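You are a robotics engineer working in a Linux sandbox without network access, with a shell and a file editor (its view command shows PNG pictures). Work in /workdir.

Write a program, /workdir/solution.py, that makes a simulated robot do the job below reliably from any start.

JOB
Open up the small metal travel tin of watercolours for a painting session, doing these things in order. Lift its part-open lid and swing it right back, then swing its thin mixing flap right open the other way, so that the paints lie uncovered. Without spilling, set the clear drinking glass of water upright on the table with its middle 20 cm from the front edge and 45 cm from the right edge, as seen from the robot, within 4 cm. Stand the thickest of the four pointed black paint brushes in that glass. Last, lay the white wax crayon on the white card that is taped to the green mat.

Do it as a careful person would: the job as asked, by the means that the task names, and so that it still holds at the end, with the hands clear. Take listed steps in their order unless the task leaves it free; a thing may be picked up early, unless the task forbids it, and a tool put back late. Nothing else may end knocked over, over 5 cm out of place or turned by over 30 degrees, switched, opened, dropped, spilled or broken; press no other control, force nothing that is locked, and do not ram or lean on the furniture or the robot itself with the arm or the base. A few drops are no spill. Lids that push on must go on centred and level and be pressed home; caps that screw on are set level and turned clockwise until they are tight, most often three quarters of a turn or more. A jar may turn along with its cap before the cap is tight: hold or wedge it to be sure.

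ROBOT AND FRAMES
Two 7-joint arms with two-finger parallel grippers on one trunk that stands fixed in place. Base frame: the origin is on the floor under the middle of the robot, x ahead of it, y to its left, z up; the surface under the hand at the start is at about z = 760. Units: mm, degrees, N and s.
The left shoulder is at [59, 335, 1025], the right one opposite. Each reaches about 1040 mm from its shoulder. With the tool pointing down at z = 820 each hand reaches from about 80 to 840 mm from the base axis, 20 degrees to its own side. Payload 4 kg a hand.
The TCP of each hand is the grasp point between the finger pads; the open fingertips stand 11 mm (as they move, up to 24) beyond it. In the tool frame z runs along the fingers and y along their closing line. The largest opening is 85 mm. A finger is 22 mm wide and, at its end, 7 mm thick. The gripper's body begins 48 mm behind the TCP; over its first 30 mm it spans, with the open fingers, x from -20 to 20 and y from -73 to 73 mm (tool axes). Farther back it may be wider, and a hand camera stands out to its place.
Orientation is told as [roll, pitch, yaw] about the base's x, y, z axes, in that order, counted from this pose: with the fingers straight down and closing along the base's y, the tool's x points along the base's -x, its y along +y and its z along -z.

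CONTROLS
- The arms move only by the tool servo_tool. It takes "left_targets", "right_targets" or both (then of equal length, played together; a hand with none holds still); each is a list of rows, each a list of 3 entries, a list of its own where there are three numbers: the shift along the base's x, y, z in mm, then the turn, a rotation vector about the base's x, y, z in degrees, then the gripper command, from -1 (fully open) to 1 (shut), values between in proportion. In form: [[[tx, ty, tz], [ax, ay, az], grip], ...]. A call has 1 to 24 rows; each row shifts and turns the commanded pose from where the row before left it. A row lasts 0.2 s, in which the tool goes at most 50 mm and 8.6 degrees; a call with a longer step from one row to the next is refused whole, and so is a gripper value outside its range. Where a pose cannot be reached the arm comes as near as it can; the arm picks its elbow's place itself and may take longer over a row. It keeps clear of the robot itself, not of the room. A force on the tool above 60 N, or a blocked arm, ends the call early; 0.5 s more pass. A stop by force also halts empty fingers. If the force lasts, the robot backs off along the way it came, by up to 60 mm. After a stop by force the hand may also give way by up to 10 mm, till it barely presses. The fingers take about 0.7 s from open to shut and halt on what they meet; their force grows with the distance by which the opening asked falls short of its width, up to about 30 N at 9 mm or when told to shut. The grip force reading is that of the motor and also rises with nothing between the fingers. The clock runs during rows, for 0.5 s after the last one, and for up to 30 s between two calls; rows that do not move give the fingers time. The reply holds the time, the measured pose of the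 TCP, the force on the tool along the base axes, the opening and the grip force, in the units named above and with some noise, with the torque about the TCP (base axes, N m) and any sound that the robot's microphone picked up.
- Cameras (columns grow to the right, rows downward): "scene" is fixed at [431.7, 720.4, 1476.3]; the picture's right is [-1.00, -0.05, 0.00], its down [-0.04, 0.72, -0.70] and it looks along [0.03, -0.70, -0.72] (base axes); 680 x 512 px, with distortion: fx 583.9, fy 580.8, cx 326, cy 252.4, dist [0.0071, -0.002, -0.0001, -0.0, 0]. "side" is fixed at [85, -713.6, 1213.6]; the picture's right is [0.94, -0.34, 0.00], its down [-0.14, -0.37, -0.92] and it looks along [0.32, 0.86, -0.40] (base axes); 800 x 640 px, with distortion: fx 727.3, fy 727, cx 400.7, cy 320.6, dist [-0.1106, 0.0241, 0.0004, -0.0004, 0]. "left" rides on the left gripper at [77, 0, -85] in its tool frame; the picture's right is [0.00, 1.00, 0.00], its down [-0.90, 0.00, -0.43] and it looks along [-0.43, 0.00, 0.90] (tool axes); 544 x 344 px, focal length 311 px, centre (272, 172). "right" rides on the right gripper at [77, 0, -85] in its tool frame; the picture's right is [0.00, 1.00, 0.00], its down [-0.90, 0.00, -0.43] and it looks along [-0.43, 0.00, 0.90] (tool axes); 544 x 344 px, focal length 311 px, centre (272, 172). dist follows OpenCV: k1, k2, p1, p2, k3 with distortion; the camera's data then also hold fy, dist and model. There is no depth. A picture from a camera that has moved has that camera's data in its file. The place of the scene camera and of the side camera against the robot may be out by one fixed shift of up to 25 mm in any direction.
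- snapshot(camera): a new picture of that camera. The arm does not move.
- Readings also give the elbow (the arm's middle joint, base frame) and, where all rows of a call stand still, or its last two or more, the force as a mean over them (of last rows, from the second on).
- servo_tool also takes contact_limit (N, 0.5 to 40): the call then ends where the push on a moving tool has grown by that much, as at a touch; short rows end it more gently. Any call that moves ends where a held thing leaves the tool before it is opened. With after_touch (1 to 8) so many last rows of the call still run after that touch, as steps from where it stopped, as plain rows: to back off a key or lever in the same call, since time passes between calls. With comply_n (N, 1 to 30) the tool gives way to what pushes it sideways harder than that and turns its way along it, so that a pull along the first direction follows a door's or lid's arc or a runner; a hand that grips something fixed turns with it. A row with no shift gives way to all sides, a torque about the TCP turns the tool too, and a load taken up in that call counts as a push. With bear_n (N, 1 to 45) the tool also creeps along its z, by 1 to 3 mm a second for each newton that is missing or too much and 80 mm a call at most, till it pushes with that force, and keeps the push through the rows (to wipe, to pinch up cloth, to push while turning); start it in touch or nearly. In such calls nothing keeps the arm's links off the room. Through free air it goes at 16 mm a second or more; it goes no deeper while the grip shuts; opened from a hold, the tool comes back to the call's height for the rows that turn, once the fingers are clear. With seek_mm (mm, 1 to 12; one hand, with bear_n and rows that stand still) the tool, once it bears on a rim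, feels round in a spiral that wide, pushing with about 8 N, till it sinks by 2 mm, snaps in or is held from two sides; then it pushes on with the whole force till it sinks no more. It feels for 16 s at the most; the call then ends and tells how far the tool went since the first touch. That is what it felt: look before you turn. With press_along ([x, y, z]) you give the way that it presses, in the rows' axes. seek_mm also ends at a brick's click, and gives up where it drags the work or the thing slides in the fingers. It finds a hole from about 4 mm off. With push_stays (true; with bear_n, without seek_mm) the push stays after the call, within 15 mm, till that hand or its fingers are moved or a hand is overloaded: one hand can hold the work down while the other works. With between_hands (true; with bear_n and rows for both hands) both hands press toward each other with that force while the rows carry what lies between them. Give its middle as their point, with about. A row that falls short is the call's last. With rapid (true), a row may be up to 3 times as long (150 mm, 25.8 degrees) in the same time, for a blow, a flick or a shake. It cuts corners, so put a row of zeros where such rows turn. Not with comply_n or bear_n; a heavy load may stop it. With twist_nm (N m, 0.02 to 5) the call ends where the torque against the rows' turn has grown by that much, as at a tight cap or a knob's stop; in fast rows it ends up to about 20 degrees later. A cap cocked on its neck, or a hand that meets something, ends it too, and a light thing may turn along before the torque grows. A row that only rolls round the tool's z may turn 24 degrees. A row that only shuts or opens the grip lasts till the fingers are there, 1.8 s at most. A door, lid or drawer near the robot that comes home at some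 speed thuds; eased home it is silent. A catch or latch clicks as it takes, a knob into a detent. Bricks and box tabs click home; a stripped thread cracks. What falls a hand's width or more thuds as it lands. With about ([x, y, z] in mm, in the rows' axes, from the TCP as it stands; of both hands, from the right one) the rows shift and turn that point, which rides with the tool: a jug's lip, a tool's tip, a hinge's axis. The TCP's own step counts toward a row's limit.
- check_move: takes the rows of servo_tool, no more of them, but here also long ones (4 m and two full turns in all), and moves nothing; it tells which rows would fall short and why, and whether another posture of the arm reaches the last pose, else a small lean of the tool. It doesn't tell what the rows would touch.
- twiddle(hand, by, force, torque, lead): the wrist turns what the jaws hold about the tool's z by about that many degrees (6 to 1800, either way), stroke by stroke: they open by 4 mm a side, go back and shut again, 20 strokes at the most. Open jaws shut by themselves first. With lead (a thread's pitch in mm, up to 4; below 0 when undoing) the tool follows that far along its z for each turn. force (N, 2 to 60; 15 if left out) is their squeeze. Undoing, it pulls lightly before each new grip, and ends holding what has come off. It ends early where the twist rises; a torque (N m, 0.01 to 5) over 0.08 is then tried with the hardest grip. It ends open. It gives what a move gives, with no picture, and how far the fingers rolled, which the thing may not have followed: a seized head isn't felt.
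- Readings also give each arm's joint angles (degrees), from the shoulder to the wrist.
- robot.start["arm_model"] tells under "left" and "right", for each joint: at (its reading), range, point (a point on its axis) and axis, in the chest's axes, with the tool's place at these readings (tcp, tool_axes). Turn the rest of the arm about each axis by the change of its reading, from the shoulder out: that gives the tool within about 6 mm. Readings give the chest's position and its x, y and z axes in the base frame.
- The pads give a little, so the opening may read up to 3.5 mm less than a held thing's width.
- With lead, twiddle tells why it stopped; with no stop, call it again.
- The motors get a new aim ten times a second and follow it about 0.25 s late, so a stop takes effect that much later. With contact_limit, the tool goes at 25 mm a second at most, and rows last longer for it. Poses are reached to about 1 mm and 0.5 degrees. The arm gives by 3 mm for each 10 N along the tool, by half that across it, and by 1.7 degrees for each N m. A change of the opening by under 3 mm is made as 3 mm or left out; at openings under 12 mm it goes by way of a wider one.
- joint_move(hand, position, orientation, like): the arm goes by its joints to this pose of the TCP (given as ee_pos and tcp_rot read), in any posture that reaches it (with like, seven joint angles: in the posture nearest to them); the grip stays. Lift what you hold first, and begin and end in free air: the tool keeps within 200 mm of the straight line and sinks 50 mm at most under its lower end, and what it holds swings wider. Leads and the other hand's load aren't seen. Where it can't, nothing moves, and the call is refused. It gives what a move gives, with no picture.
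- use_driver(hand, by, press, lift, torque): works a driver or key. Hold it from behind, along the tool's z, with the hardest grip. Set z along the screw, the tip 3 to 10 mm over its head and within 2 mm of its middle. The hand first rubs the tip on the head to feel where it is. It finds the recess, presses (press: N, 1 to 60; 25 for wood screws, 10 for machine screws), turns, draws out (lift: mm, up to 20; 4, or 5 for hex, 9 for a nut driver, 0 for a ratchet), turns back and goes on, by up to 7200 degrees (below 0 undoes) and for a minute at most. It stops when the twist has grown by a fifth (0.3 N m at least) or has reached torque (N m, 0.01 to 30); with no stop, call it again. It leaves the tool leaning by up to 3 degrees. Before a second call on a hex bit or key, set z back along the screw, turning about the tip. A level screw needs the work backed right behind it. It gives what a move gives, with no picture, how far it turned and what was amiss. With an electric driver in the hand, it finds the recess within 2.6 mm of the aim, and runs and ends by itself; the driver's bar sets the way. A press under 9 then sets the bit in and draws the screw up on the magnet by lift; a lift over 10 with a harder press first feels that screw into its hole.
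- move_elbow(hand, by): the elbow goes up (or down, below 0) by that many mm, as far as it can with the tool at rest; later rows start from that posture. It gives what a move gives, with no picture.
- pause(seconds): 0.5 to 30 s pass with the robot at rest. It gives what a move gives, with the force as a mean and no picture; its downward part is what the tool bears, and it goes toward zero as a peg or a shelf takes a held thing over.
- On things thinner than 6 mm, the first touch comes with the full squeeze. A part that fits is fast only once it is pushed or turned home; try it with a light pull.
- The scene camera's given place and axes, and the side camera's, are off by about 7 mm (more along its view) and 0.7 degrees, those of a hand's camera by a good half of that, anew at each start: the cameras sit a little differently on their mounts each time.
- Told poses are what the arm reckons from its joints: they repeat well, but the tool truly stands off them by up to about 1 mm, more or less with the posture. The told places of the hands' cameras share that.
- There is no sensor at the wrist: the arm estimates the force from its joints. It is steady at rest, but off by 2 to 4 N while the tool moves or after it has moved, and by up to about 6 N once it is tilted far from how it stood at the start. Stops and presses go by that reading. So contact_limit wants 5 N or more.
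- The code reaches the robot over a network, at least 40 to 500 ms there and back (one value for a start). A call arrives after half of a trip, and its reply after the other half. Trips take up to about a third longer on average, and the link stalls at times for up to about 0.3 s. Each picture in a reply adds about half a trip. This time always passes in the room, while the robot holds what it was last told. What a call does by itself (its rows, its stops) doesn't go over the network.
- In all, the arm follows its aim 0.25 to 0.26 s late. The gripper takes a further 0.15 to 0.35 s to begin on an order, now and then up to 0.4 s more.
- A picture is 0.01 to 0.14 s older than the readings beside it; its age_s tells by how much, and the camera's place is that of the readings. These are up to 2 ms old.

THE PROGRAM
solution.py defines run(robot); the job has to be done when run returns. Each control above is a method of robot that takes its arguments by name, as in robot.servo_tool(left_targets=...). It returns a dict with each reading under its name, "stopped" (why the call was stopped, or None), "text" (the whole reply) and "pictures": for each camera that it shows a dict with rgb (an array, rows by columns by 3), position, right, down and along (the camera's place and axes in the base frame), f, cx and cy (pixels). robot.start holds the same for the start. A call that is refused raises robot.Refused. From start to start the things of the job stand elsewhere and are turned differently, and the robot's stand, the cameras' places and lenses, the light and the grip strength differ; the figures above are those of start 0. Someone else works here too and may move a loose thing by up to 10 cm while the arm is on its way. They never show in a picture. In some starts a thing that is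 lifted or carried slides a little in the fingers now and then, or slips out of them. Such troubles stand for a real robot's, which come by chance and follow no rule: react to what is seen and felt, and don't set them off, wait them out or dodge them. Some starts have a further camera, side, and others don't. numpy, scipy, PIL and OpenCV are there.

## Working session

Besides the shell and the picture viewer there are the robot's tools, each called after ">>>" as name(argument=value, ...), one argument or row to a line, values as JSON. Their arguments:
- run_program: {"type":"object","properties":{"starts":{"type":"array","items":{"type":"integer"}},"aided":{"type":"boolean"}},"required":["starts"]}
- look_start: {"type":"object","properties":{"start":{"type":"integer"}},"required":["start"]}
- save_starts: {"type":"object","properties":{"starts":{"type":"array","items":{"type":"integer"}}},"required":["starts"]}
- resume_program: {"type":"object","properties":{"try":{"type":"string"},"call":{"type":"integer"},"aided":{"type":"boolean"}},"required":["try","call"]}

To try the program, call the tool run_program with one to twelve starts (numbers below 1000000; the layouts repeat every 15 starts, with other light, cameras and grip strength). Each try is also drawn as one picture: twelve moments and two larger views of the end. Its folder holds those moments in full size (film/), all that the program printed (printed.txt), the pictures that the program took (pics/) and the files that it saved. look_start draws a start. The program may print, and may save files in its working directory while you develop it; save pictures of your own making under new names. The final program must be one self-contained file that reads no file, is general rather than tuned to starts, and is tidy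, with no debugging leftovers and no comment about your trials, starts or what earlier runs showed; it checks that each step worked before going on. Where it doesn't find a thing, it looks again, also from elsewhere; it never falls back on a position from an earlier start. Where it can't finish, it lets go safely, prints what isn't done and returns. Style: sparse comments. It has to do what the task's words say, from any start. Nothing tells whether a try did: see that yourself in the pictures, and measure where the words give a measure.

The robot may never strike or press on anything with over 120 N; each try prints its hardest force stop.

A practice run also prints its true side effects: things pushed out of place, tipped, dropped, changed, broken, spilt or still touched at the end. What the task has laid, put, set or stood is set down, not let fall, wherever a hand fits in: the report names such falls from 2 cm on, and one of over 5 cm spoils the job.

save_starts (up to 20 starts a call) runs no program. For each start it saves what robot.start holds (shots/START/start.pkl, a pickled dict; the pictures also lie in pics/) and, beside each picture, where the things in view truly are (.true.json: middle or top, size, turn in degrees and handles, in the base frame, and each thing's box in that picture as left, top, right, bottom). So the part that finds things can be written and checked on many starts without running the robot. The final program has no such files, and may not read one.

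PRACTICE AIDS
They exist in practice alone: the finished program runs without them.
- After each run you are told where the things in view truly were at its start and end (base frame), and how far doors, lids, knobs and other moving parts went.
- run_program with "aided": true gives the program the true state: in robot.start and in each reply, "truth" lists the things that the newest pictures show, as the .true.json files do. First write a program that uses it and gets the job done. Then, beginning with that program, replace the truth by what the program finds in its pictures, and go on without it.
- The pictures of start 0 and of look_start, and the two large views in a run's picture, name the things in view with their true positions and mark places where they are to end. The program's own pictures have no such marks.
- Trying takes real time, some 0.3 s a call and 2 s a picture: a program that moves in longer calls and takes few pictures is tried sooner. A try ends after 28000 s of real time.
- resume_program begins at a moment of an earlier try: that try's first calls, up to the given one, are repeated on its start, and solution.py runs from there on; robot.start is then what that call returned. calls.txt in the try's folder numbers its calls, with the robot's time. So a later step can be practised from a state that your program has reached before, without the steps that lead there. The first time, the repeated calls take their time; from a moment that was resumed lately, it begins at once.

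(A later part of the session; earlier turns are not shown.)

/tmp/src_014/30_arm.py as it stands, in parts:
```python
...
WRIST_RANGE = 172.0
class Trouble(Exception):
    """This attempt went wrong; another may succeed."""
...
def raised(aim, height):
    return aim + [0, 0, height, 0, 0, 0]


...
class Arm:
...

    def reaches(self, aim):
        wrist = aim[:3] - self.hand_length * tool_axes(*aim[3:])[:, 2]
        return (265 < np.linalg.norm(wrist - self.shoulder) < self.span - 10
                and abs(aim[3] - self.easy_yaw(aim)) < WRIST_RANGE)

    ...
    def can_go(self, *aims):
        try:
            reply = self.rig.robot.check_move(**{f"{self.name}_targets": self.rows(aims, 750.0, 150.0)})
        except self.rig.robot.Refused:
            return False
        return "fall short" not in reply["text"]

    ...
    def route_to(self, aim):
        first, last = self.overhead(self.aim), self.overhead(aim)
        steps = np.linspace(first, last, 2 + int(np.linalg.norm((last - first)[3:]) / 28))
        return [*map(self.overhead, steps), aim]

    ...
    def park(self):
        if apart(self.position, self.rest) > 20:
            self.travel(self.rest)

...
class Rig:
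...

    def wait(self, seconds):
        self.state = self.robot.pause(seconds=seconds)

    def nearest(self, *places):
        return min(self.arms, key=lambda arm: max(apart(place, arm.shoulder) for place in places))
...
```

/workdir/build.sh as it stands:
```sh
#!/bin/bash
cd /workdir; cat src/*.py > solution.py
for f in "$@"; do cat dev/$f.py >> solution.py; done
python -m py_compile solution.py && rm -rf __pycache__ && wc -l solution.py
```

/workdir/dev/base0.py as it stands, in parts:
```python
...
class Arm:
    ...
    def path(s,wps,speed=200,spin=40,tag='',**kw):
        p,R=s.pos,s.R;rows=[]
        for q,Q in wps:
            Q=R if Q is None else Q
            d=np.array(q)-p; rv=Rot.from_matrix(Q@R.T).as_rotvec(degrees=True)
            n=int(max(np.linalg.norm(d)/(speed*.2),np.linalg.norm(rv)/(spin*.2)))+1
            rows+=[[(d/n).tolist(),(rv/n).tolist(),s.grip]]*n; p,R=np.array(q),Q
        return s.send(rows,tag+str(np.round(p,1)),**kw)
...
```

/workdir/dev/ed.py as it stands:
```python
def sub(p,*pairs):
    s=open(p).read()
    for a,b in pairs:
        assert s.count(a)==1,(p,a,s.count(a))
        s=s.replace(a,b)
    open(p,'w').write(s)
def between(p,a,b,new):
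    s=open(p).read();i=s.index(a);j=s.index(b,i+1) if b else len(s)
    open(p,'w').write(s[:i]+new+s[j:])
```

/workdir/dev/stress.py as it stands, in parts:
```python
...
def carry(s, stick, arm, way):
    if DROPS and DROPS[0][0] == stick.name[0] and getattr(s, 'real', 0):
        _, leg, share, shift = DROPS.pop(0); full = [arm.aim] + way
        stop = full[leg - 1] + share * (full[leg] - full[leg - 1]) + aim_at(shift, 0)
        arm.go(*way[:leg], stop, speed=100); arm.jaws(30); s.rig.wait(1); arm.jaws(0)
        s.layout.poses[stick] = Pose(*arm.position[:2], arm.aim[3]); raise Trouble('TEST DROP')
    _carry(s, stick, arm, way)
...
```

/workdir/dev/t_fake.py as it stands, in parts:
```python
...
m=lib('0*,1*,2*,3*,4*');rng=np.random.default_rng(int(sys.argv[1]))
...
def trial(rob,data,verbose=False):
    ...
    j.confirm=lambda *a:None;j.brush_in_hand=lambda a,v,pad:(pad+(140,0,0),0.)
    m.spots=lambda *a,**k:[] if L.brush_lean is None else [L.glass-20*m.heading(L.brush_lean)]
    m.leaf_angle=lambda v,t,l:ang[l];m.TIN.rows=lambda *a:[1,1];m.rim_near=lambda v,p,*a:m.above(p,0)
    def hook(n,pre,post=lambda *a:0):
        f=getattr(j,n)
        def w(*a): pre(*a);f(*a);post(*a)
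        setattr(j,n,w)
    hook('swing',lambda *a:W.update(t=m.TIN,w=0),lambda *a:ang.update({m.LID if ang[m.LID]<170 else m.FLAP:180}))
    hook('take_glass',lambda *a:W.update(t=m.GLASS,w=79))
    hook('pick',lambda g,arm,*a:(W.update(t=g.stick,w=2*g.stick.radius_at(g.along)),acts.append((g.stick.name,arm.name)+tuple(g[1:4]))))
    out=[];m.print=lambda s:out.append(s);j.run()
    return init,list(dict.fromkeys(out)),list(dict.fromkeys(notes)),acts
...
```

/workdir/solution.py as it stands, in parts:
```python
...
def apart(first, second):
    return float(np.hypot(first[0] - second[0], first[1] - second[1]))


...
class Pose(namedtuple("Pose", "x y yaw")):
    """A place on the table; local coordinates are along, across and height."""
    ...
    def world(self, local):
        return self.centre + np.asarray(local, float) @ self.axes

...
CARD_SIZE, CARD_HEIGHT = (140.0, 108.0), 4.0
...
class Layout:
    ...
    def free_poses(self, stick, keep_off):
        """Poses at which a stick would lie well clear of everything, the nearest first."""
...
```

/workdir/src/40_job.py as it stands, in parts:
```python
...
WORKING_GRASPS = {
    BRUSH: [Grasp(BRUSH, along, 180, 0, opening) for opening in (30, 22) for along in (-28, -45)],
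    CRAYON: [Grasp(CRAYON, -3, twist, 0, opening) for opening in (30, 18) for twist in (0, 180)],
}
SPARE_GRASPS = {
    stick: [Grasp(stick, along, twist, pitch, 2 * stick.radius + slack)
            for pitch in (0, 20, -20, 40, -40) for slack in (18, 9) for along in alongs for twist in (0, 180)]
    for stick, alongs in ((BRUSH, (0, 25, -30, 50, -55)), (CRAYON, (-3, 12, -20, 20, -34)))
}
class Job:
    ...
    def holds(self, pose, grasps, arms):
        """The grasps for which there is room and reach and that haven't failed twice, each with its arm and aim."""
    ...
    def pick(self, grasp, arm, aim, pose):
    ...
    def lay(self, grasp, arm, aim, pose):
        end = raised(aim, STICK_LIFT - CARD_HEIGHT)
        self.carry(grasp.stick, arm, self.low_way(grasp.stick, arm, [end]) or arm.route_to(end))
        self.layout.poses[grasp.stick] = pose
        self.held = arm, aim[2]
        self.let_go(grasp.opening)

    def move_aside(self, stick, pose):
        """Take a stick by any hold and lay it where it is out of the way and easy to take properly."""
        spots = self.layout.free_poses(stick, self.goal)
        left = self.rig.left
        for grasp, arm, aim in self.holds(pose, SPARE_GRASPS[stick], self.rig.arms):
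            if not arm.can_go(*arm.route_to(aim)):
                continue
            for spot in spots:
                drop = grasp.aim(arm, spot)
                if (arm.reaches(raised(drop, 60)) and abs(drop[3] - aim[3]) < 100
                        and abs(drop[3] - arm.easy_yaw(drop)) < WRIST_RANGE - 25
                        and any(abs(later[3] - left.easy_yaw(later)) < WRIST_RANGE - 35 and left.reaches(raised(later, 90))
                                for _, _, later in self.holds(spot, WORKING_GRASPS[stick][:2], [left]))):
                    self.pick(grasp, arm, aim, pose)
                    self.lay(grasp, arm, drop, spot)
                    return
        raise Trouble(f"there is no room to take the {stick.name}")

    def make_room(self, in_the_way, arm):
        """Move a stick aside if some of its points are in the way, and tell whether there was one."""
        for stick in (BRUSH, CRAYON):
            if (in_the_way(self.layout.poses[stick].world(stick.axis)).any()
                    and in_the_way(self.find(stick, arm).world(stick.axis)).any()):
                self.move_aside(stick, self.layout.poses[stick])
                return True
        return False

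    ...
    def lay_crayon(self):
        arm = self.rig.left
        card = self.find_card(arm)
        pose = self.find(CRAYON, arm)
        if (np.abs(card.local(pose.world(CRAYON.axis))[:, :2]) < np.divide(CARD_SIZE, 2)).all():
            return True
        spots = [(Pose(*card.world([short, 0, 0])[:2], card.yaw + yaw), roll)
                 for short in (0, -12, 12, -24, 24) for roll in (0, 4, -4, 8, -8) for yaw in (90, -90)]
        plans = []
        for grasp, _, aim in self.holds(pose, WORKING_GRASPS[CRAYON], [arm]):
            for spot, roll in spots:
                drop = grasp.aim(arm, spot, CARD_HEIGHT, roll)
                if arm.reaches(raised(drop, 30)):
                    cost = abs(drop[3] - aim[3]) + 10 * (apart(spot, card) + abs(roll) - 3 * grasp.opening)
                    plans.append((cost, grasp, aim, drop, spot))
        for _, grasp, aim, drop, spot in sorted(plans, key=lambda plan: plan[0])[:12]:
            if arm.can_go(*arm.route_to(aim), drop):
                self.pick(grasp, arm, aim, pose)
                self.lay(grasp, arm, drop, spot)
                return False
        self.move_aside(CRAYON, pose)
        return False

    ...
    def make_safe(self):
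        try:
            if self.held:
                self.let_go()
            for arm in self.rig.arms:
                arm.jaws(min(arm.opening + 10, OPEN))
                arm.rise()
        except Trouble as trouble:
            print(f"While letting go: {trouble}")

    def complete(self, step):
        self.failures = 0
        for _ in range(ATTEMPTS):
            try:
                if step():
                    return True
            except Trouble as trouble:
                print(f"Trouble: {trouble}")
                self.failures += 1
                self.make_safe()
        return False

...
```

View /workdir/runs/015_start67/film.png

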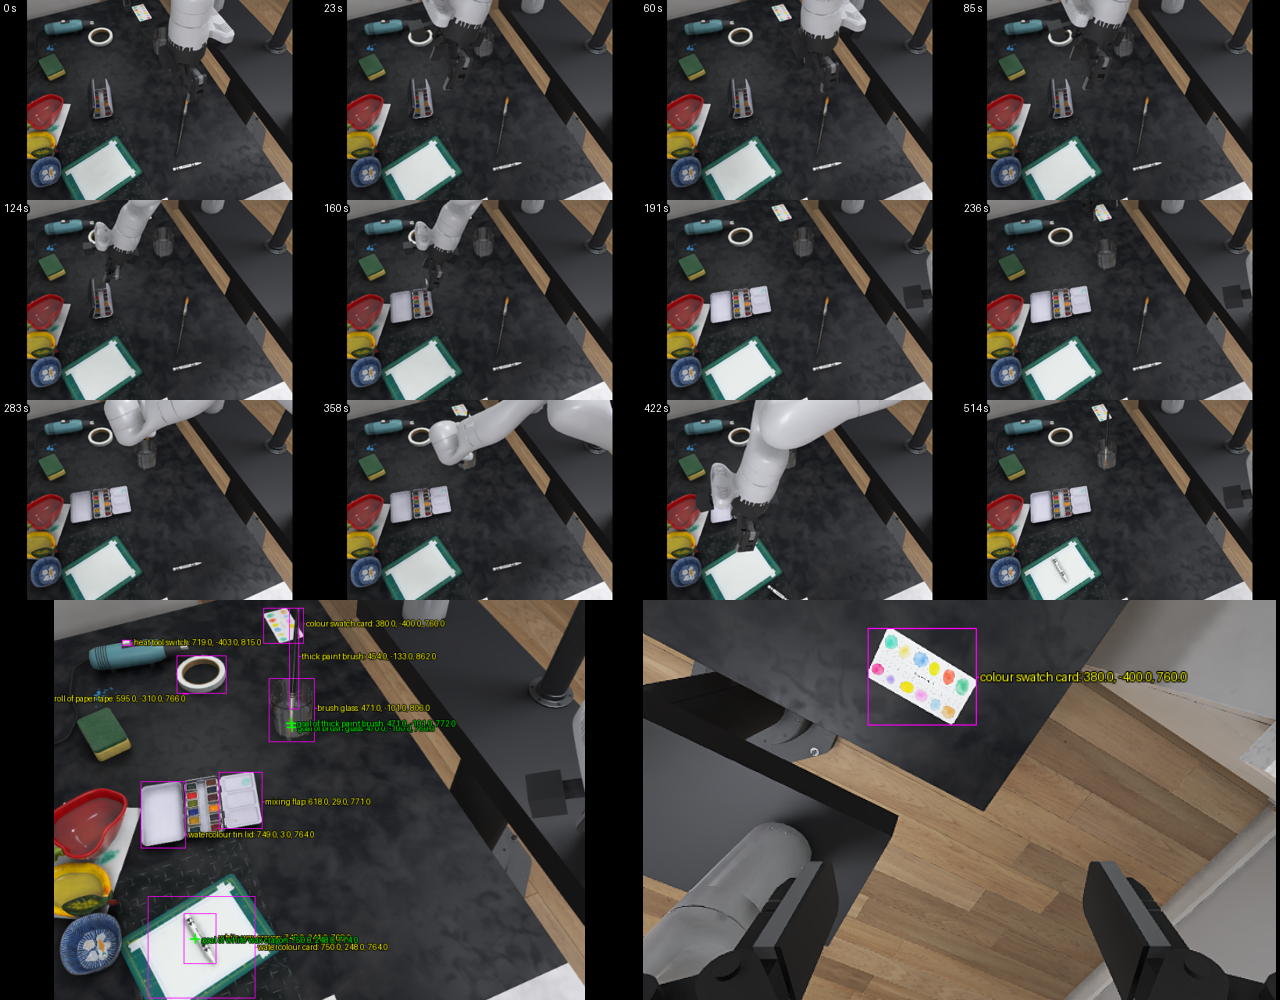

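```bash
cd /workdir && python - <<'E'
import sys;sys.path.insert(0,'dev')
from ed import *
p='src/40_job.py'
sub(p,
('''        for arm in self.rig.arms:
            self.complete(lambda: arm.park() or True)
''','''        self.complete(self.clear_hands)
'''),
('''    def complete(self, step):''','''    def clear_hands(self):
        for arm in self.rig.arms:
            arm.park()
        return True

    def complete(self, step):'''),
)
between(p,'    def move_aside(self','    def make_room(self','''    def is_handy(self, stick, pose):
        arm = self.rig.left
        return any(arm.reaches(raised(aim, 90), slack=35)
                   for _, _, aim in self.holds(pose, WORKING_GRASPS[stick][:2], [arm]))

    def move_aside(self, stick, pose):
        """Take a stick by any hold and lay it where it is out of the way and easy to take properly."""
        places = self.layout.free_poses(stick, self.goal)
        for grasp, arm, aim in self.holds(pose, SPARE_GRASPS[stick], self.rig.arms):
            if not arm.can_go(*arm.route_to(aim)):
                continue
            for place in places:
                drop = grasp.aim(arm, place)
                if (abs(drop[3] - aim[3]) < 100 and arm.reaches(raised(drop, 60), slack=25)
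                        and self.is_handy(stick, place)):
                    self.pick(grasp, arm, aim, pose)
                    self.lay(grasp, arm, drop, place)
                    return
        raise Trouble(f"there is no room to take the {stick.name}")

''')
sub(p,('''        spots = [(Pose(*card.world([short, 0, 0])[:2], card.yaw + yaw), roll)
                 for short in''','''        places = [(Pose(*card.world([shift, 0, 0])[:2], card.yaw + yaw), roll)
                  for shift in'''),
('''            for spot, roll in spots:
                drop = grasp.aim(arm, spot, CARD_HEIGHT, roll)''','''            for place, roll in places:
                drop = grasp.aim(arm, place, CARD_HEIGHT, roll)'''),
('(apart(spot, card) + abs','(apart(place, card) + abs'),
('plans.append((cost, grasp, aim, drop, spot))','plans.append((cost, grasp, aim, drop, place))'),
('for _, grasp, aim, drop, spot in sorted','for _, grasp, aim, drop, place in sorted'),
('self.lay(grasp, arm, drop, spot)','self.lay(grasp, arm, drop, place)'))
sub('src/30_arm.py',('''    def reaches(self, aim):
''','''    def reaches(self, aim, slack=0.0):
'''),('< WRIST_RANGE)','< WRIST_RANGE - slack)'),
('''    def wait(self, seconds):
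        self.state = self.robot.pause(seconds=seconds)

''',''))
sub('dev/stress.py',('s.rig.wait(1)','s.rig.robot.pause(seconds=1)'))
sub('dev/t_fake.py',("W.update(t=m.GLASS,w=79))","W.update(t=m.GLASS,w=79))"))
E
grep -n "def hook" -A5 dev/t_fake.py; ./build.sh; awk 'length>120{print FILENAME": "FNR": "length}' solution.py; python -m pyflakes solution.py 2>&1 | head
```

```text
51:    def hook(n,pre,post=lambda *a:0):
52-        f=getattr(j,n)
53-        def w(*a): pre(*a);f(*a);post(*a)
54-        setattr(j,n,w)
55-    hook('swing',lambda *a:W.update(t=m.TIN,w=0),lambda *a:ang.update({m.LID if ang[m.LID]<170 else m.FLAP:180}))
56-    hook('take_glass',lambda *a:W.update(t=m.GLASS,w=79))
1339 solution.py
python3.13: No module named pyflakes
```

```bash
cd /workdir && sed -i 's/def w(\*a): pre(\*a);f(\*a);post(\*a)/def w(*a): pre(*a);r=f(*a);post(*a);return r/' dev/t_fake.py && python dev/t_fake.py 1 80 | tail -3; ./build.sh wrap
```

```text
All done. 80
4 2
3 27
1411 solution.py
```

>>> run_program(
  starts=[70,72,73,74,75,76,77,78,79,80,81,82],
)

```text
start 70: the program ran to its end; ended at 322 s after 228 calls; force stops 0; side effects: none; picture: runs/016_start70/film.png
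truly, at the start (base frame, mm): watercolour tin lid middle [661.0, -39.0, 809.0], turned to 70.0 degrees (shut 0.0, open 180.0); mixing flap middle [599.0, -27.0, 804.0], turned to 85.0 degrees (shut 0.0, open 180.0); brush glass middle [456.0, -475.0, 806.0], turned -70.0 degrees; front of the craft table top [355.0, 150.0, 760.0], turned -90.0 degrees; thick paint brush middle [440.0, 139.0, 766.0], turned -5.0 degrees; brush glass top [456.0, -475.0, 772.0], turned -70.0 degrees; white wax crayon middle [291.0, 155.0, 764.0], turned 80.0 degrees; watercolour card middle [697.0, 196.0, 764.0], turned -76.0 degrees; roll of paper tape middle [545.0, -360.0, 766.0], turned -90.0 degrees; bottom-edge tape strip middle [629.0, 180.0, 764.0], turned -76.0 degrees; crimson paint pan middle [623.0, 17.0, 766.0], turned -101.0 degrees; brown paint pan middle [605.0, -77.0, 766.0], turned -101.0 degrees; dark violet paint pan middle [619.0, -4.0, 766.0], turned -101.0 degrees; large craft mat middle [693.0, 187.0, 761.0], turned -88.0 degrees; small craft mat middle [699.0, 196.0, 762.0], turned -76.0 degrees; right-edge tape strip middle [711.0, 143.0, 764.0], turned -166.0 degrees
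truly, at the end (base frame, mm): watercolour tin lid middle [699.0, -47.0, 764.0], turned to 180.0 degrees (shut 0.0, open 180.0); mixing flap middle [568.0, -21.0, 771.0], turned to 180.0 degrees (shut 0.0, open 180.0); brush glass middle [422.0, -147.0, 806.0], turned -70.0 degrees; front of the craft table top [355.0, 150.0, 760.0], turned -90.0 degrees; thick paint brush middle [402.0, -178.0, 862.0], turned 54.0 degrees; brush glass top [422.0, -147.0, 772.0], turned -70.0 degrees; white wax crayon middle [697.0, 195.0, 768.0], turned 103.0 degrees; watercolour card middle [697.0, 196.0, 764.0], turned -76.0 degrees; colour swatch card middle [330.0, -450.0, 760.0], turned -90.0 degrees; roll of paper tape middle [545.0, -360.0, 766.0], turned -90.0 degrees; heat tool switch middle [669.0, -453.0, 815.0], slid to 0.0 (shut 0.0, open 12.0); fine paint brush middle [622.0, 373.0, 763.0], turned 4.0 degrees; practice card middle [610.0, 540.0, 760.0], turned -86.0 degrees; craft heat tool middle [650.0, -450.0, 786.0], turned 170.0 degrees; thin paint brush middle [642.0, 365.0, 764.0], turned 7.0 degrees; medium paint brush middle [651.0, 384.0, 765.0], turned 0.0 degrees
truly, parts that move: watercolour tin lid turns from 0 (shut) to 180 (open) degrees: 70 at the start, 70 to 180 on the way, 180 at the end; mixing flap turns from 0 (shut) to 180 (open) degrees: 85 at the start, 85 to 180 on the way, 180 at the end; pan clip slides from 0 (shut) to 1 (open) mm: -0.1 at the start, -0.1 to -0.1 on the way, -0.1 at the end; heat tool switch slides from 0 (shut) to 12 (open) mm: 0 at the start, 0 to 0 on the way, 0 at the end
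178 the brush is no longer where it was
322 All done.

start 72: the program ran to its end; ended at 320 s after 195 calls; force stops 0; side effects: none; picture: runs/016_start72/film.png
truly, at the start (base frame, mm): watercolour tin lid middle [661.0, 11.0, 809.0], turned to 70.0 degrees (shut 0.0, open 180.0); mixing flap middle [599.0, 23.0, 804.0], turned to 85.0 degrees (shut 0.0, open 180.0); brush glass middle [359.0, -92.0, 806.0], turned -108.0 degrees; front of the craft table top [355.0, 200.0, 760.0], turned -90.0 degrees; thick paint brush middle [340.0, 38.0, 766.0], turned 170.0 degrees; brush glass top [359.0, -92.0, 772.0], turned -108.0 degrees; white wax crayon middle [416.0, 324.0, 764.0], turned -163.0 degrees; watercolour card middle [697.0, 246.0, 764.0], turned -76.0 degrees; bottom-edge tape strip middle [629.0, 230.0, 764.0], turned -76.0 degrees; brown paint pan middle [605.0, -27.0, 766.0], turned -101.0 degrees; dark indigo paint pan middle [608.0, -11.0, 766.0], turned -101.0 degrees; pink paint pan middle [611.0, 5.0, 766.0], turned -101.0 degrees; dark green paint pan middle [640.0, -32.0, 766.0], turned -101.0 degrees; left-edge tape strip middle [686.0, 299.0, 764.0], turned -166.0 degrees; roll of paper tape middle [545.0, -310.0, 766.0], turned -90.0 degrees; orange pan of yellow paint middle [615.0, 28.0, 766.0], turned -101.0 degrees
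truly, at the end (base frame, mm): watercolour tin lid middle [699.0, 4.0, 764.0], turned to 180.0 degrees (shut 0.0, open 180.0); mixing flap middle [568.0, 29.0, 771.0], turned to 180.0 degrees (shut 0.0, open 180.0); brush glass middle [423.0, -99.0, 806.0], turned -108.0 degrees; front of the craft table top [355.0, 200.0, 760.0], turned -90.0 degrees; thick paint brush middle [405.0, -131.0, 862.0], turned 57.0 degrees; brush glass top [423.0, -99.0, 772.0], turned -108.0 degrees; white wax crayon middle [695.0, 246.0, 768.0], turned -76.0 degrees; watercolour card middle [697.0, 246.0, 764.0], turned -76.0 degrees; colour swatch card middle [330.0, -400.0, 760.0], turned -90.0 degrees; roll of paper tape middle [545.0, -310.0, 766.0], turned -90.0 degrees; heat tool switch middle [669.0, -403.0, 815.0], slid to 0.0 (shut 0.0, open 12.0); fine paint brush middle [622.0, 424.0, 763.0], turned 4.0 degrees; craft heat tool middle [650.0, -400.0, 786.0], turned 170.0 degrees; thin paint brush middle [642.0, 415.0, 764.0], turned 7.0 degrees; medium paint brush middle [651.0, 434.0, 765.0], turned 0.0 degrees; practice card middle [610.0, 590.0, 760.0], turned -86.0 degrees
truly, parts that move: watercolour tin lid turns from 0 (shut) to 180 (open) degrees: 70 at the start, 70 to 180 on the way, 180 at the end; mixing flap turns from 0 (shut) to 180 (open) degrees: 85 at the start, 85 to 180 on the way, 180 at the end; heat tool switch slides from 0 (shut) to 12 (open) mm: 0 at the start, 0 to 0 on the way, 0 at the end; pan clip slides from 0 (shut) to 1 (open) mm: -0.1 at the start, -0.1 to -0.1 on the way, -0.1 at the end
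320 All done.

start 73: the program ran to its end; ended at 332 s after 216 calls; force stops 0; side effects: none; picture: runs/016_start73/film.png
truly, at the start (base frame, mm): watercolour tin lid middle [711.0, -39.0, 809.0], turned to 70.0 degrees (shut 0.0, open 180.0); mixing flap middle [649.0, -27.0, 804.0], turned to 85.0 degrees (shut 0.0, open 180.0); brush glass middle [338.0, -225.0, 806.0], turned -1.0 degrees; front of the craft table top [405.0, 150.0, 760.0], turned -90.0 degrees; thick paint brush middle [396.0, -4.0, 766.0], turned -83.0 degrees; brush glass top [338.0, -225.0, 772.0], turned -1.0 degrees; white wax crayon middle [458.0, 178.0, 764.0], turned 113.0 degrees; watercolour card middle [747.0, 196.0, 764.0], turned -76.0 degrees; bottom-edge tape strip middle [679.0, 180.0, 764.0], turned -76.0 degrees; fine paint brush middle [672.0, 374.0, 763.0], turned 4.0 degrees; left-edge tape strip middle [736.0, 249.0, 764.0], turned -166.0 degrees; thin paint brush middle [692.0, 365.0, 764.0], turned 7.0 degrees; large craft mat middle [743.0, 187.0, 761.0], turned -88.0 degrees; small craft mat middle [749.0, 196.0, 762.0], turned -76.0 degrees; medium paint brush middle [701.0, 384.0, 765.0], turned 0.0 degrees; crimson paint pan middle [673.0, 17.0, 766.0], turned -101.0 degrees
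truly, at the end (base frame, mm): watercolour tin lid middle [749.0, -46.0, 764.0], turned to 180.0 degrees (shut 0.0, open 180.0); mixing flap middle [618.0, -21.0, 771.0], turned to 180.0 degrees (shut 0.0, open 180.0); brush glass middle [471.0, -148.0, 806.0], turned -5.0 degrees; front of the craft table top [405.0, 150.0, 760.0], turned -90.0 degrees; thick paint brush middle [453.0, -180.0, 862.0], turned 57.0 degrees; brush glass top [471.0, -148.0, 772.0], turned -5.0 degrees; white wax crayon middle [745.0, 193.0, 768.0], turned 104.0 degrees; watercolour card middle [747.0, 196.0, 764.0], turned -76.0 degrees; colour swatch card middle [380.0, -450.0, 760.0], turned -90.0 degrees; roll of paper tape middle [595.0, -360.0, 766.0], turned -90.0 degrees; heat tool switch middle [719.0, -453.0, 815.0], slid to 0.0 (shut 0.0, open 12.0)
truly, parts that move: watercolour tin lid turns from 0 (shut) to 180 (open) degrees: 70 at the start, 70 to 180 on the way, 180 at the end; mixing flap turns from 0 (shut) to 180 (open) degrees: 85 at the start, 85 to 180 on the way, 180 at the end; pan clip slides from 0 (shut) to 1 (open) mm: -0.1 at the start, -0.1 to -0.1 on the way, -0.1 at the end; heat tool switch slides from 0 (shut) to 12 (open) mm: 0 at the start, 0 to 0 on the way, 0 at the end
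236 the crayon is no longer where it was
332 All done.

start 74: the program ran to its end; ended at 381 s after 245 calls; force stops 0; side effects: none; picture: runs/016_start74/film.png
truly, at the start (base frame, mm): watercolour tin lid middle [711.0, 11.0, 809.0], turned to 70.0 degrees (shut 0.0, open 180.0); mixing flap middle [649.0, 23.0, 804.0], turned to 85.0 degrees (shut 0.0, open 180.0); brush glass middle [511.0, -93.0, 806.0], turned -94.0 degrees; front of the craft table top [405.0, 200.0, 760.0], turned -90.0 degrees; thick paint brush middle [303.0, 79.0, 766.0], turned 98.0 degrees; brush glass top [511.0, -93.0, 772.0], turned -94.0 degrees; white wax crayon middle [463.0, 221.0, 764.0], turned 48.0 degrees; watercolour card middle [747.0, 246.0, 764.0], turned -76.0 degrees; roll of paper tape middle [595.0, -310.0, 766.0], turned -90.0 degrees; bottom-edge tape strip middle [679.0, 230.0, 764.0], turned -76.0 degrees; colour swatch card middle [380.0, -400.0, 760.0], turned -90.0 degrees; brown paint pan middle [655.0, -27.0, 766.0], turned -101.0 degrees; crimson paint pan middle [673.0, 67.0, 766.0], turned -101.0 degrees; dark indigo paint pan middle [658.0, -11.0, 766.0], turned -101.0 degrees; craft heat tool middle [700.0, -400.0, 786.0], turned 170.0 degrees; dark green paint pan middle [690.0, -32.0, 766.0], turned -101.0 degrees
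truly, at the end (base frame, mm): watercolour tin lid middle [749.0, 3.0, 764.0], turned to 180.0 degrees (shut 0.0, open 180.0); mixing flap middle [618.0, 29.0, 771.0], turned to 180.0 degrees (shut 0.0, open 180.0); brush glass middle [471.0, -100.0, 806.0], turned -94.0 degrees; front of the craft table top [405.0, 200.0, 760.0], turned -90.0 degrees; thick paint brush middle [454.0, -132.0, 861.0], turned 60.0 degrees; brush glass top [471.0, -100.0, 772.0], turned -94.0 degrees; white wax crayon middle [747.0, 243.0, 768.0], turned 104.0 degrees; watercolour card middle [748.0, 246.0, 764.0], turned -76.0 degrees; colour swatch card middle [380.0, -400.0, 760.0], turned -90.0 degrees; roll of paper tape middle [595.0, -310.0, 766.0], turned -90.0 degrees; fine paint brush middle [672.0, 423.0, 763.0], turned 4.0 degrees
truly, parts that move: watercolour tin lid turns from 0 (shut) to 180 (open) degrees: 70 at the start, 70 to 180 on the way, 180 at the end; mixing flap turns from 0 (shut) to 180 (open) degrees: 85 at the start, 85 to 180 on the way, 180 at the end; pan clip slides from 0 (shut) to 1 (open) mm: -0.1 at the start, -0.1 to -0.1 on the way, -0.1 at the end; heat tool switch slides from 0 (shut) to 12 (open) mm: 0 at the start, 0 to 0 on the way, 0 at the end
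185 stopped in row 4 (left hand): the held thing left the tool; th
224 stopped in row 1 (left hand): the held thing left the tool; th
381 All done.

start 75: the program ran to its end; ended at 322 s after 229 calls; force stops 0; side effects: none; picture: runs/016_start75/film.png
truly, at the start (base frame, mm): watercolour tin lid middle [711.0, 61.0, 809.0], turned to 70.0 degrees (shut 0.0, open 180.0); mixing flap middle [649.0, 73.0, 804.0], turned to 85.0 degrees (shut 0.0, open 180.0); brush glass middle [381.0, -238.0, 806.0], turned 127.0 degrees; front of the craft table top [405.0, 250.0, 760.0], turned -90.0 degrees; thick paint brush middle [304.0, -29.0, 766.0], turned -87.0 degrees; brush glass top [381.0, -238.0, 772.0], turned 127.0 degrees; white wax crayon middle [472.0, 290.0, 764.0], turned -120.0 degrees; watercolour card middle [747.0, 296.0, 764.0], turned -76.0 degrees; roll of paper tape middle [595.0, -260.0, 766.0], turned -90.0 degrees; colour swatch card middle [380.0, -350.0, 760.0], turned -90.0 degrees; bottom-edge tape strip middle [679.0, 280.0, 764.0], turned -76.0 degrees; heat tool switch middle [719.0, -353.0, 815.0], slid to 0.0 (shut 0.0, open 12.0); craft heat tool middle [700.0, -350.0, 786.0], turned 170.0 degrees; crimson paint pan middle [673.0, 117.0, 766.0], turned -101.0 degrees; dark violet paint pan middle [669.0, 96.0, 766.0], turned -101.0 degrees; orange pan of yellow paint middle [665.0, 77.0, 766.0], turned -101.0 degrees
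truly, at the end (base frame, mm): watercolour tin lid middle [749.0, 53.0, 764.0], turned to 180.0 degrees (shut 0.0, open 180.0); mixing flap middle [618.0, 79.0, 771.0], turned to 180.0 degrees (shut 0.0, open 180.0); brush glass middle [471.0, -48.0, 806.0], turned 127.0 degrees; front of the craft table top [405.0, 250.0, 760.0], turned -90.0 degrees; thick paint brush middle [456.0, -81.0, 862.0], turned 64.0 degrees; brush glass top [471.0, -48.0, 772.0], turned 127.0 degrees; white wax crayon middle [748.0, 294.0, 768.0], turned -77.0 degrees; watercolour card middle [747.0, 296.0, 764.0], turned -76.0 degrees; colour swatch card middle [380.0, -350.0, 760.0], turned -90.0 degrees; roll of paper tape middle [595.0, -260.0, 766.0], turned -90.0 degrees; fine paint brush middle [672.0, 473.0, 763.0], turned 4.0 degrees
truly, parts that move: watercolour tin lid turns from 0 (shut) to 180 (open) degrees: 70 at the start, 70 to 180 on the way, 180 at the end; mixing flap turns from 0 (shut) to 180 (open) degrees: 85 at the start, 85 to 180 on the way, 180 at the end; heat tool switch slides from 0 (shut) to 12 (open) mm: 0 at the start, 0 to 0 on the way, 0 at the end; pan clip slides from 0 (shut) to 1 (open) mm: -0.1 at the start, -0.1 to -0.1 on the way, -0.1 at the end
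177 stopped in row 7 (left hand): the held thing left the tool; th
322 All done.

start 76: the program ran to its end; ended at 304 s after 211 calls; force stops 0; side effects: none; picture: runs/016_start76/film.png
truly, at the start (base frame, mm): watercolour tin lid middle [761.0, 61.0, 809.0], turned to 70.0 degrees (shut 0.0, open 180.0); mixing flap middle [699.0, 73.0, 804.0], turned to 85.0 degrees (shut 0.0, open 180.0); brush glass middle [571.0, -16.0, 806.0], turned 78.0 degrees; front of the craft table top [455.0, 250.0, 760.0], turned -90.0 degrees; thick paint brush middle [555.0, 217.0, 766.0], turned -104.0 degrees; brush glass top [571.0, -16.0, 772.0], turned 78.0 degrees; white wax crayon middle [418.0, 159.0, 764.0], turned -9.0 degrees; watercolour card middle [797.0, 296.0, 764.0], turned -76.0 degrees; bottom-edge tape strip middle [729.0, 280.0, 764.0], turned -76.0 degrees; colour swatch card middle [430.0, -350.0, 760.0], turned -90.0 degrees; roll of paper tape middle [645.0, -260.0, 766.0], turned -90.0 degrees; fine paint brush middle [722.0, 473.0, 763.0], turned 4.0 degrees; crimson paint pan middle [723.0, 117.0, 766.0], turned -101.0 degrees; left-edge tape strip middle [786.0, 349.0, 764.0], turned -167.0 degrees; brown paint pan middle [705.0, 23.0, 766.0], turned -101.0 degrees; large craft mat middle [793.0, 287.0, 761.0], turned -88.0 degrees
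truly, at the end (base frame, mm): watercolour tin lid middle [799.0, 53.0, 764.0], turned to 180.0 degrees (shut 0.0, open 180.0); mixing flap middle [668.0, 79.0, 771.0], turned to 180.0 degrees (shut 0.0, open 180.0); brush glass middle [521.0, -46.0, 806.0], turned 78.0 degrees; front of the craft table top [455.0, 250.0, 760.0], turned -90.0 degrees; thick paint brush middle [508.0, -81.0, 862.0], turned 67.0 degrees; brush glass top [521.0, -46.0, 772.0], turned 78.0 degrees; white wax crayon middle [796.0, 299.0, 768.0], turned -76.0 degrees; watercolour card middle [797.0, 296.0, 764.0], turned -76.0 degrees; colour swatch card middle [430.0, -350.0, 760.0], turned -90.0 degrees
truly, parts that move: watercolour tin lid turns from 0 (shut) to 180 (open) degrees: 70 at the start, 70 to 180 on the way, 180 at the end; mixing flap turns from 0 (shut) to 180 (open) degrees: 85 at the start, 85 to 180 on the way, 180 at the end; heat tool switch slides from 0 (shut) to 12 (open) mm: 0 at the start, 0 to 0 on the way, 0 at the end; pan clip slides from 0 (shut) to 1 (open) mm: -0.1 at the start, -0.1 to -0.1 on the way, -0.1 at the end
215 the crayon is no longer where it was
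304 All done.

start 77: the program ran to its end; ended at 305 s after 206 calls; force stops 0; side effects: none; picture: runs/016_start77/film.png
truly, at the start (base frame, mm): watercolour tin lid middle [711.0, 11.0, 809.0], turned to 70.0 degrees (shut 0.0, open 180.0); mixing flap middle [649.0, 23.0, 804.0], turned to 85.0 degrees (shut 0.0, open 180.0); brush glass middle [481.0, -194.0, 806.0], turned -167.0 degrees; front of the craft table top [405.0, 200.0, 760.0], turned -90.0 degrees; thick paint brush middle [445.0, 244.0, 766.0], turned -8.0 degrees; brush glass top [481.0, -194.0, 772.0], turned -167.0 degrees; white wax crayon middle [459.0, 39.0, 764.0], turned -144.0 degrees; watercolour card middle [747.0, 246.0, 764.0], turned -76.0 degrees; bottom-edge tape strip middle [679.0, 230.0, 764.0], turned -76.0 degrees; roll of paper tape middle [595.0, -310.0, 766.0], turned -90.0 degrees; fine paint brush middle [672.0, 423.0, 763.0], turned 4.0 degrees; left-edge tape strip middle [736.0, 299.0, 764.0], turned -167.0 degrees; crimson paint pan middle [673.0, 67.0, 766.0], turned -101.0 degrees; large craft mat middle [743.0, 237.0, 761.0], turned -88.0 degrees; small craft mat middle [749.0, 246.0, 762.0], turned -76.0 degrees; colour swatch card middle [380.0, -400.0, 760.0], turned -90.0 degrees
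truly, at the end (base frame, mm): watercolour tin lid middle [749.0, 3.0, 764.0], turned to 180.0 degrees (shut 0.0, open 180.0); mixing flap middle [618.0, 29.0, 771.0], turned to 180.0 degrees (shut 0.0, open 180.0); brush glass middle [472.0, -96.0, 806.0], turned -167.0 degrees; front of the craft table top [405.0, 200.0, 760.0], turned -90.0 degrees; thick paint brush middle [455.0, -129.0, 862.0], turned 61.0 degrees; brush glass top [472.0, -96.0, 772.0], turned -167.0 degrees; white wax crayon middle [748.0, 243.0, 768.0], turned -77.0 degrees; watercolour card middle [747.0, 246.0, 764.0], turned -76.0 degrees; colour swatch card middle [380.0, -400.0, 760.0], turned -90.0 degrees; roll of paper tape middle [595.0, -310.0, 766.0], turned -90.0 degrees; fine paint brush middle [672.0, 423.0, 763.0], turned 4.0 degrees
truly, parts that move: watercolour tin lid turns from 0 (shut) to 180 (open) degrees: 70 at the start, 70 to 180 on the way, 180 at the end; mixing flap turns from 0 (shut) to 180 (open) degrees: 85 at the start, 85 to 180 on the way, 180 at the end; heat tool switch slides from 0 (shut) to 12 (open) mm: 0 at the start, 0 to 0 on the way, 0 at the end; pan clip slides from 0 (shut) to 1 (open) mm: -0.1 at the start, -0.1 to -0.1 on the way, -0.1 at the end
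305 All done.

start 78: the program ran to its end; ended at 418 s after 250 calls; force stops 0; side effects: none; picture: runs/016_start78/film.png
truly, at the start (base frame, mm): watercolour tin lid middle [711.0, -39.0, 809.0], turned to 70.0 degrees (shut 0.0, open 180.0); mixing flap middle [649.0, -27.0, 804.0], turned to 85.0 degrees (shut 0.0, open 180.0); brush glass middle [447.0, -253.0, 806.0], turned 168.0 degrees; front of the craft table top [405.0, 150.0, 760.0], turned -90.0 degrees; thick paint brush middle [416.0, 183.0, 766.0], turned 152.0 degrees; brush glass top [447.0, -253.0, 772.0], turned 168.0 degrees; white wax crayon middle [445.0, 327.0, 764.0], turned 70.0 degrees; watercolour card middle [747.0, 196.0, 764.0], turned -76.0 degrees; roll of paper tape middle [595.0, -360.0, 766.0], turned -90.0 degrees; bottom-edge tape strip middle [679.0, 180.0, 764.0], turned -76.0 degrees; colour swatch card middle [380.0, -450.0, 760.0], turned -90.0 degrees; fine paint brush middle [672.0, 374.0, 763.0], turned 4.0 degrees; left-edge tape strip middle [736.0, 249.0, 764.0], turned -166.0 degrees; large craft mat middle [743.0, 187.0, 761.0], turned -88.0 degrees; brown paint pan middle [655.0, -77.0, 766.0], turned -101.0 degrees; small craft mat middle [749.0, 196.0, 762.0], turned -76.0 degrees
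truly, at the end (base frame, mm): watercolour tin lid middle [749.0, -46.0, 764.0], turned to 180.0 degrees (shut 0.0, open 180.0); mixing flap middle [618.0, -21.0, 771.0], turned to 180.0 degrees (shut 0.0, open 180.0); brush glass middle [472.0, -145.0, 806.0], turned 168.0 degrees; front of the craft table top [405.0, 150.0, 760.0], turned -90.0 degrees; thick paint brush middle [453.0, -176.0, 862.0], turned 58.0 degrees; white wax crayon middle [749.0, 193.0, 768.0], turned 103.0 degrees; watercolour card middle [748.0, 196.0, 764.0], turned -76.0 degrees; colour swatch card middle [380.0, -450.0, 760.0], turned -90.0 degrees; roll of paper tape middle [595.0, -360.0, 766.0], turned -90.0 degrees; practice card middle [660.0, 540.0, 760.0], turned -86.0 degrees
truly, parts that move: watercolour tin lid turns from 0 (shut) to 180 (open) degrees: 70 at the start, 70 to 180 on the way, 180 at the end; mixing flap turns from 0 (shut) to 180 (open) degrees: 85 at the start, 85 to 180 on the way, 180 at the end; pan clip slides from 0 (shut) to 1 (open) mm: -0.1 at the start, -0.1 to -0.1 on the way, -0.1 at the end
200 stopped in row 13 (left hand): the held thing left the tool; t
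310 stopped in row 12 (left hand): the held thing left the tool; t
418 All done.

start 79: the program ran to its end; ended at 465 s after 282 calls; force stops 0; side effects: none; picture: runs/016_start79/film.png
truly, at the start (base frame, mm): watercolour tin lid middle [761.0, 11.0, 809.0], turned to 70.0 degrees (shut 0.0, open 180.0); mixing flap middle [699.0, 23.0, 804.0], turned to 85.0 degrees (shut 0.0, open 180.0); brush glass middle [552.0, -455.0, 806.0], turned -23.0 degrees; front of the craft table top [455.0, 200.0, 760.0], turned -90.0 degrees; thick paint brush middle [415.0, -140.0, 766.0], turned -86.0 degrees; brush glass top [552.0, -455.0, 772.0], turned -23.0 degrees; white wax crayon middle [346.0, 308.0, 764.0], turned -111.0 degrees; watercolour card middle [797.0, 246.0, 764.0], turned -76.0 degrees; roll of paper tape middle [645.0, -310.0, 766.0], turned -90.0 degrees; colour swatch card middle [430.0, -400.0, 760.0], turned -90.0 degrees; heat tool switch middle [769.0, -403.0, 815.0], slid to 0.0 (shut 0.0, open 12.0); brown paint pan middle [705.0, -27.0, 766.0], turned -101.0 degrees; craft heat tool middle [750.0, -400.0, 786.0], turned 170.0 degrees; dark indigo paint pan middle [708.0, -11.0, 766.0], turned -101.0 degrees; dark green paint pan middle [740.0, -32.0, 766.0], turned -101.0 degrees; pink paint pan middle [711.0, 5.0, 766.0], turned -101.0 degrees
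truly, at the end (base frame, mm): watercolour tin lid middle [799.0, 3.0, 764.0], turned to 180.0 degrees (shut 0.0, open 180.0); mixing flap middle [668.0, 29.0, 771.0], turned to 180.0 degrees (shut 0.0, open 180.0); brush glass middle [520.0, -97.0, 806.0], turned -21.0 degrees; front of the craft table top [455.0, 200.0, 760.0], turned -90.0 degrees; thick paint brush middle [504.0, -130.0, 862.0], turned 63.0 degrees; brush glass top [520.0, -97.0, 772.0], turned -21.0 degrees; white wax crayon middle [796.0, 245.0, 768.0], turned -77.0 degrees; watercolour card middle [797.0, 246.0, 764.0], turned -76.0 degrees; colour swatch card middle [430.0, -400.0, 760.0], turned -90.0 degrees; roll of paper tape middle [645.0, -310.0, 766.0], turned -90.0 degrees
truly, parts that move: watercolour tin lid turns from 0 (shut) to 180 (open) degrees: 70 at the start, 70 to 180 on the way, 180 at the end; mixing flap turns from 0 (shut) to 180 (open) degrees: 85 at the start, 85 to 180 on the way, 180 at the end; heat tool switch slides from 0 (shut) to 12 (open) mm: 0 at the start, 0 to 0 on the way, 0 at the end; pan clip slides from 0 (shut) to 1 (open) mm: -0.1 at the start, -0.1 to -0.1 on the way, -0.1 at the end
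253 the brush is no longer where it was
291 stopped in row 4 (left hand): the held thing left the tool; th
465 All done.

start 80: the program ran to its end; ended at 330 s after 231 calls; force stops 0; side effects: none; picture: runs/016_start80/film.png
truly, at the start (base frame, mm): watercolour tin lid middle [761.0, -39.0, 809.0], turned to 70.0 degrees (shut 0.0, open 180.0); mixing flap middle [699.0, -27.0, 804.0], turned to 85.0 degrees (shut 0.0, open 180.0); brush glass middle [531.0, -209.0, 806.0], turned -5.0 degrees; front of the craft table top [455.0, 150.0, 760.0], turned -90.0 degrees; thick paint brush middle [376.0, -151.0, 766.0], turned 116.0 degrees; brush glass top [531.0, -209.0, 772.0], turned -5.0 degrees; white wax crayon middle [580.0, 58.0, 764.0], turned -150.0 degrees; watercolour card middle [797.0, 196.0, 764.0], turned -76.0 degrees; roll of paper tape middle [645.0, -360.0, 766.0], turned -90.0 degrees; colour swatch card middle [430.0, -450.0, 760.0], turned -90.0 degrees; brown paint pan middle [705.0, -77.0, 766.0], turned -101.0 degrees; dark indigo paint pan middle [708.0, -61.0, 766.0], turned -101.0 degrees; dark green paint pan middle [740.0, -82.0, 766.0], turned -101.0 degrees; pink paint pan middle [711.0, -45.0, 766.0], turned -101.0 degrees; craft heat tool middle [750.0, -450.0, 786.0], turned 170.0 degrees; red paint pan middle [743.0, -62.0, 766.0], turned -101.0 degrees
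truly, at the end (base frame, mm): watercolour tin lid middle [799.0, -47.0, 764.0], turned to 180.0 degrees (shut 0.0, open 180.0); mixing flap middle [668.0, -21.0, 771.0], turned to 180.0 degrees (shut 0.0, open 180.0); brush glass middle [518.0, -146.0, 806.0], turned -5.0 degrees; front of the craft table top [455.0, 150.0, 760.0], turned -90.0 degrees; thick paint brush middle [499.0, -177.0, 862.0], turned 60.0 degrees; brush glass top [518.0, -146.0, 772.0], turned -5.0 degrees; white wax crayon middle [796.0, 197.0, 768.0], turned -76.0 degrees; watercolour card middle [797.0, 196.0, 764.0], turned -76.0 degrees; colour swatch card middle [430.0, -450.0, 760.0], turned -90.0 degrees; roll of paper tape middle [645.0, -360.0, 766.0], turned -90.0 degrees
truly, parts that move: watercolour tin lid turns from 0 (shut) to 180 (open) degrees: 70 at the start, 70 to 180 on the way, 180 at the end; mixing flap turns from 0 (shut) to 180 (open) degrees: 85 at the start, 85 to 180 on the way, 180 at the end; pan clip slides from 0 (shut) to 1 (open) mm: -0.1 at the start, -0.1 to -0.1 on the way, -0.1 at the end
239 stopped in row 3 (left hand): the held thing left the tool; th
330 All done.

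start 81: the program ran to its end; ended at 334 s after 202 calls; force stops 0; side effects: none; picture: runs/016_start81/film.png
truly, at the start (base frame, mm): watercolour tin lid middle [661.0, 11.0, 809.0], turned to 70.0 degrees (shut 0.0, open 180.0); mixing flap middle [599.0, 23.0, 804.0], turned to 85.0 degrees (shut 0.0, open 180.0); brush glass middle [374.0, -257.0, 806.0], turned -16.0 degrees; front of the craft table top [355.0, 200.0, 760.0], turned -90.0 degrees; thick paint brush middle [324.0, 50.0, 766.0], turned -51.0 degrees; brush glass top [374.0, -257.0, 772.0], turned -16.0 degrees; white wax crayon middle [381.0, 369.0, 764.0], turned 0.0 degrees; watercolour card middle [697.0, 246.0, 764.0], turned -76.0 degrees; bottom-edge tape strip middle [629.0, 230.0, 764.0], turned -76.0 degrees; roll of paper tape middle [545.0, -310.0, 766.0], turned -90.0 degrees; left-edge tape strip middle [686.0, 299.0, 764.0], turned -166.0 degrees; large craft mat middle [693.0, 237.0, 761.0], turned -88.0 degrees; small craft mat middle [699.0, 246.0, 762.0], turned -76.0 degrees; brown paint pan middle [605.0, -27.0, 766.0], turned -101.0 degrees; fine paint brush middle [622.0, 424.0, 763.0], turned 4.0 degrees; crimson paint pan middle [623.0, 67.0, 766.0], turned -101.0 degrees
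truly, at the end (base frame, mm): watercolour tin lid middle [699.0, 4.0, 764.0], turned to 180.0 degrees (shut 0.0, open 180.0); mixing flap middle [568.0, 29.0, 771.0], turned to 180.0 degrees (shut 0.0, open 180.0); brush glass middle [423.0, -99.0, 806.0], turned -16.0 degrees; front of the craft table top [355.0, 200.0, 760.0], turned -90.0 degrees; thick paint brush middle [405.0, -131.0, 862.0], turned 58.0 degrees; brush glass top [423.0, -99.0, 772.0], turned -16.0 degrees; white wax crayon middle [697.0, 246.0, 768.0], turned -77.0 degrees; watercolour card middle [697.0, 246.0, 764.0], turned -76.0 degrees; colour swatch card middle [330.0, -400.0, 760.0], turned -90.0 degrees; roll of paper tape middle [545.0, -310.0, 766.0], turned -90.0 degrees; heat tool switch middle [669.0, -403.0, 815.0], slid to 0.0 (shut 0.0, open 12.0); fine paint brush middle [622.0, 424.0, 763.0], turned 4.0 degrees; craft heat tool middle [650.0, -400.0, 786.0], turned 170.0 degrees; thin paint brush middle [642.0, 415.0, 764.0], turned 7.0 degrees; medium paint brush middle [651.0, 434.0, 765.0], turned 0.0 degrees; practice card middle [610.0, 590.0, 760.0], turned -86.0 degrees
truly, parts that move: watercolour tin lid turns from 0 (shut) to 180 (open) degrees: 70 at the start, 70 to 180 on the way, 180 at the end; mixing flap turns from 0 (shut) to 180 (open) degrees: 85 at the start, 85 to 180 on the way, 180 at the end; heat tool switch slides from 0 (shut) to 12 (open) mm: 0 at the start, 0 to 0 on the way, 0 at the end; pan clip slides from 0 (shut) to 1 (open) mm: -0.1 at the start, -0.1 to -0.1 on the way, -0.1 at the end
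334 All done.

start 82: the program ran to its end; ended at 308 s after 196 calls; force stops 0; side effects: none; picture: runs/016_start82/film.png
truly, at the start (base frame, mm): watercolour tin lid middle [711.0, 11.0, 809.0], turned to 70.0 degrees (shut 0.0, open 180.0); mixing flap middle [649.0, 23.0, 804.0], turned to 85.0 degrees (shut 0.0, open 180.0); brush glass middle [387.0, -134.0, 806.0], turned -159.0 degrees; front of the craft table top [405.0, 200.0, 760.0], turned -90.0 degrees; thick paint brush middle [458.0, 194.0, 766.0], turned -125.0 degrees; brush glass top [387.0, -134.0, 772.0], turned -159.0 degrees; white wax crayon middle [507.0, 328.0, 764.0], turned 171.0 degrees; watercolour card middle [747.0, 246.0, 764.0], turned -76.0 degrees; brown paint pan middle [655.0, -27.0, 766.0], turned -101.0 degrees; roll of paper tape middle [595.0, -310.0, 766.0], turned -90.0 degrees; dark indigo paint pan middle [658.0, -11.0, 766.0], turned -101.0 degrees; pink paint pan middle [661.0, 5.0, 766.0], turned -101.0 degrees; dark green paint pan middle [690.0, -32.0, 766.0], turned -101.0 degrees; orange pan of yellow paint middle [665.0, 28.0, 766.0], turned -101.0 degrees; red paint pan middle [693.0, -12.0, 766.0], turned -101.0 degrees; watercolour tin middle [681.0, 17.0, 766.0], turned -101.0 degrees
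truly, at the end (base frame, mm): watercolour tin lid middle [749.0, 4.0, 764.0], turned to 180.0 degrees (shut 0.0, open 180.0); mixing flap middle [618.0, 29.0, 771.0], turned to 180.0 degrees (shut 0.0, open 180.0); brush glass middle [473.0, -96.0, 806.0], turned -158.0 degrees; front of the craft table top [405.0, 200.0, 760.0], turned -90.0 degrees; thick paint brush middle [455.0, -128.0, 862.0], turned 61.0 degrees; brush glass top [473.0, -96.0, 772.0], turned -158.0 degrees; white wax crayon middle [747.0, 241.0, 768.0], turned 103.0 degrees; watercolour card middle [747.0, 246.0, 764.0], turned -76.0 degrees; colour swatch card middle [380.0, -400.0, 760.0], turned -90.0 degrees; roll of paper tape middle [595.0, -310.0, 766.0], turned -90.0 degrees; fine paint brush middle [672.0, 424.0, 763.0], turned 4.0 degrees; heat tool switch middle [719.0, -403.0, 815.0], slid to 0.0 (shut 0.0, open 12.0)
truly, parts that move: watercolour tin lid turns from 0 (shut) to 180 (open) degrees: 70 at the start, 70 to 180 on the way, 180 at the end; mixing flap turns from 0 (shut) to 180 (open) degrees: 85 at the start, 85 to 180 on the way, 180 at the end; heat tool switch slides from 0 (shut) to 12 (open) mm: 0 at the start, 0 to 0 on the way, 0 at the end; pan clip slides from 0 (shut) to 1 (open) mm: -0.1 at the start, -0.1 to -0.1 on the way, -0.1 at the end
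308 All done.
```

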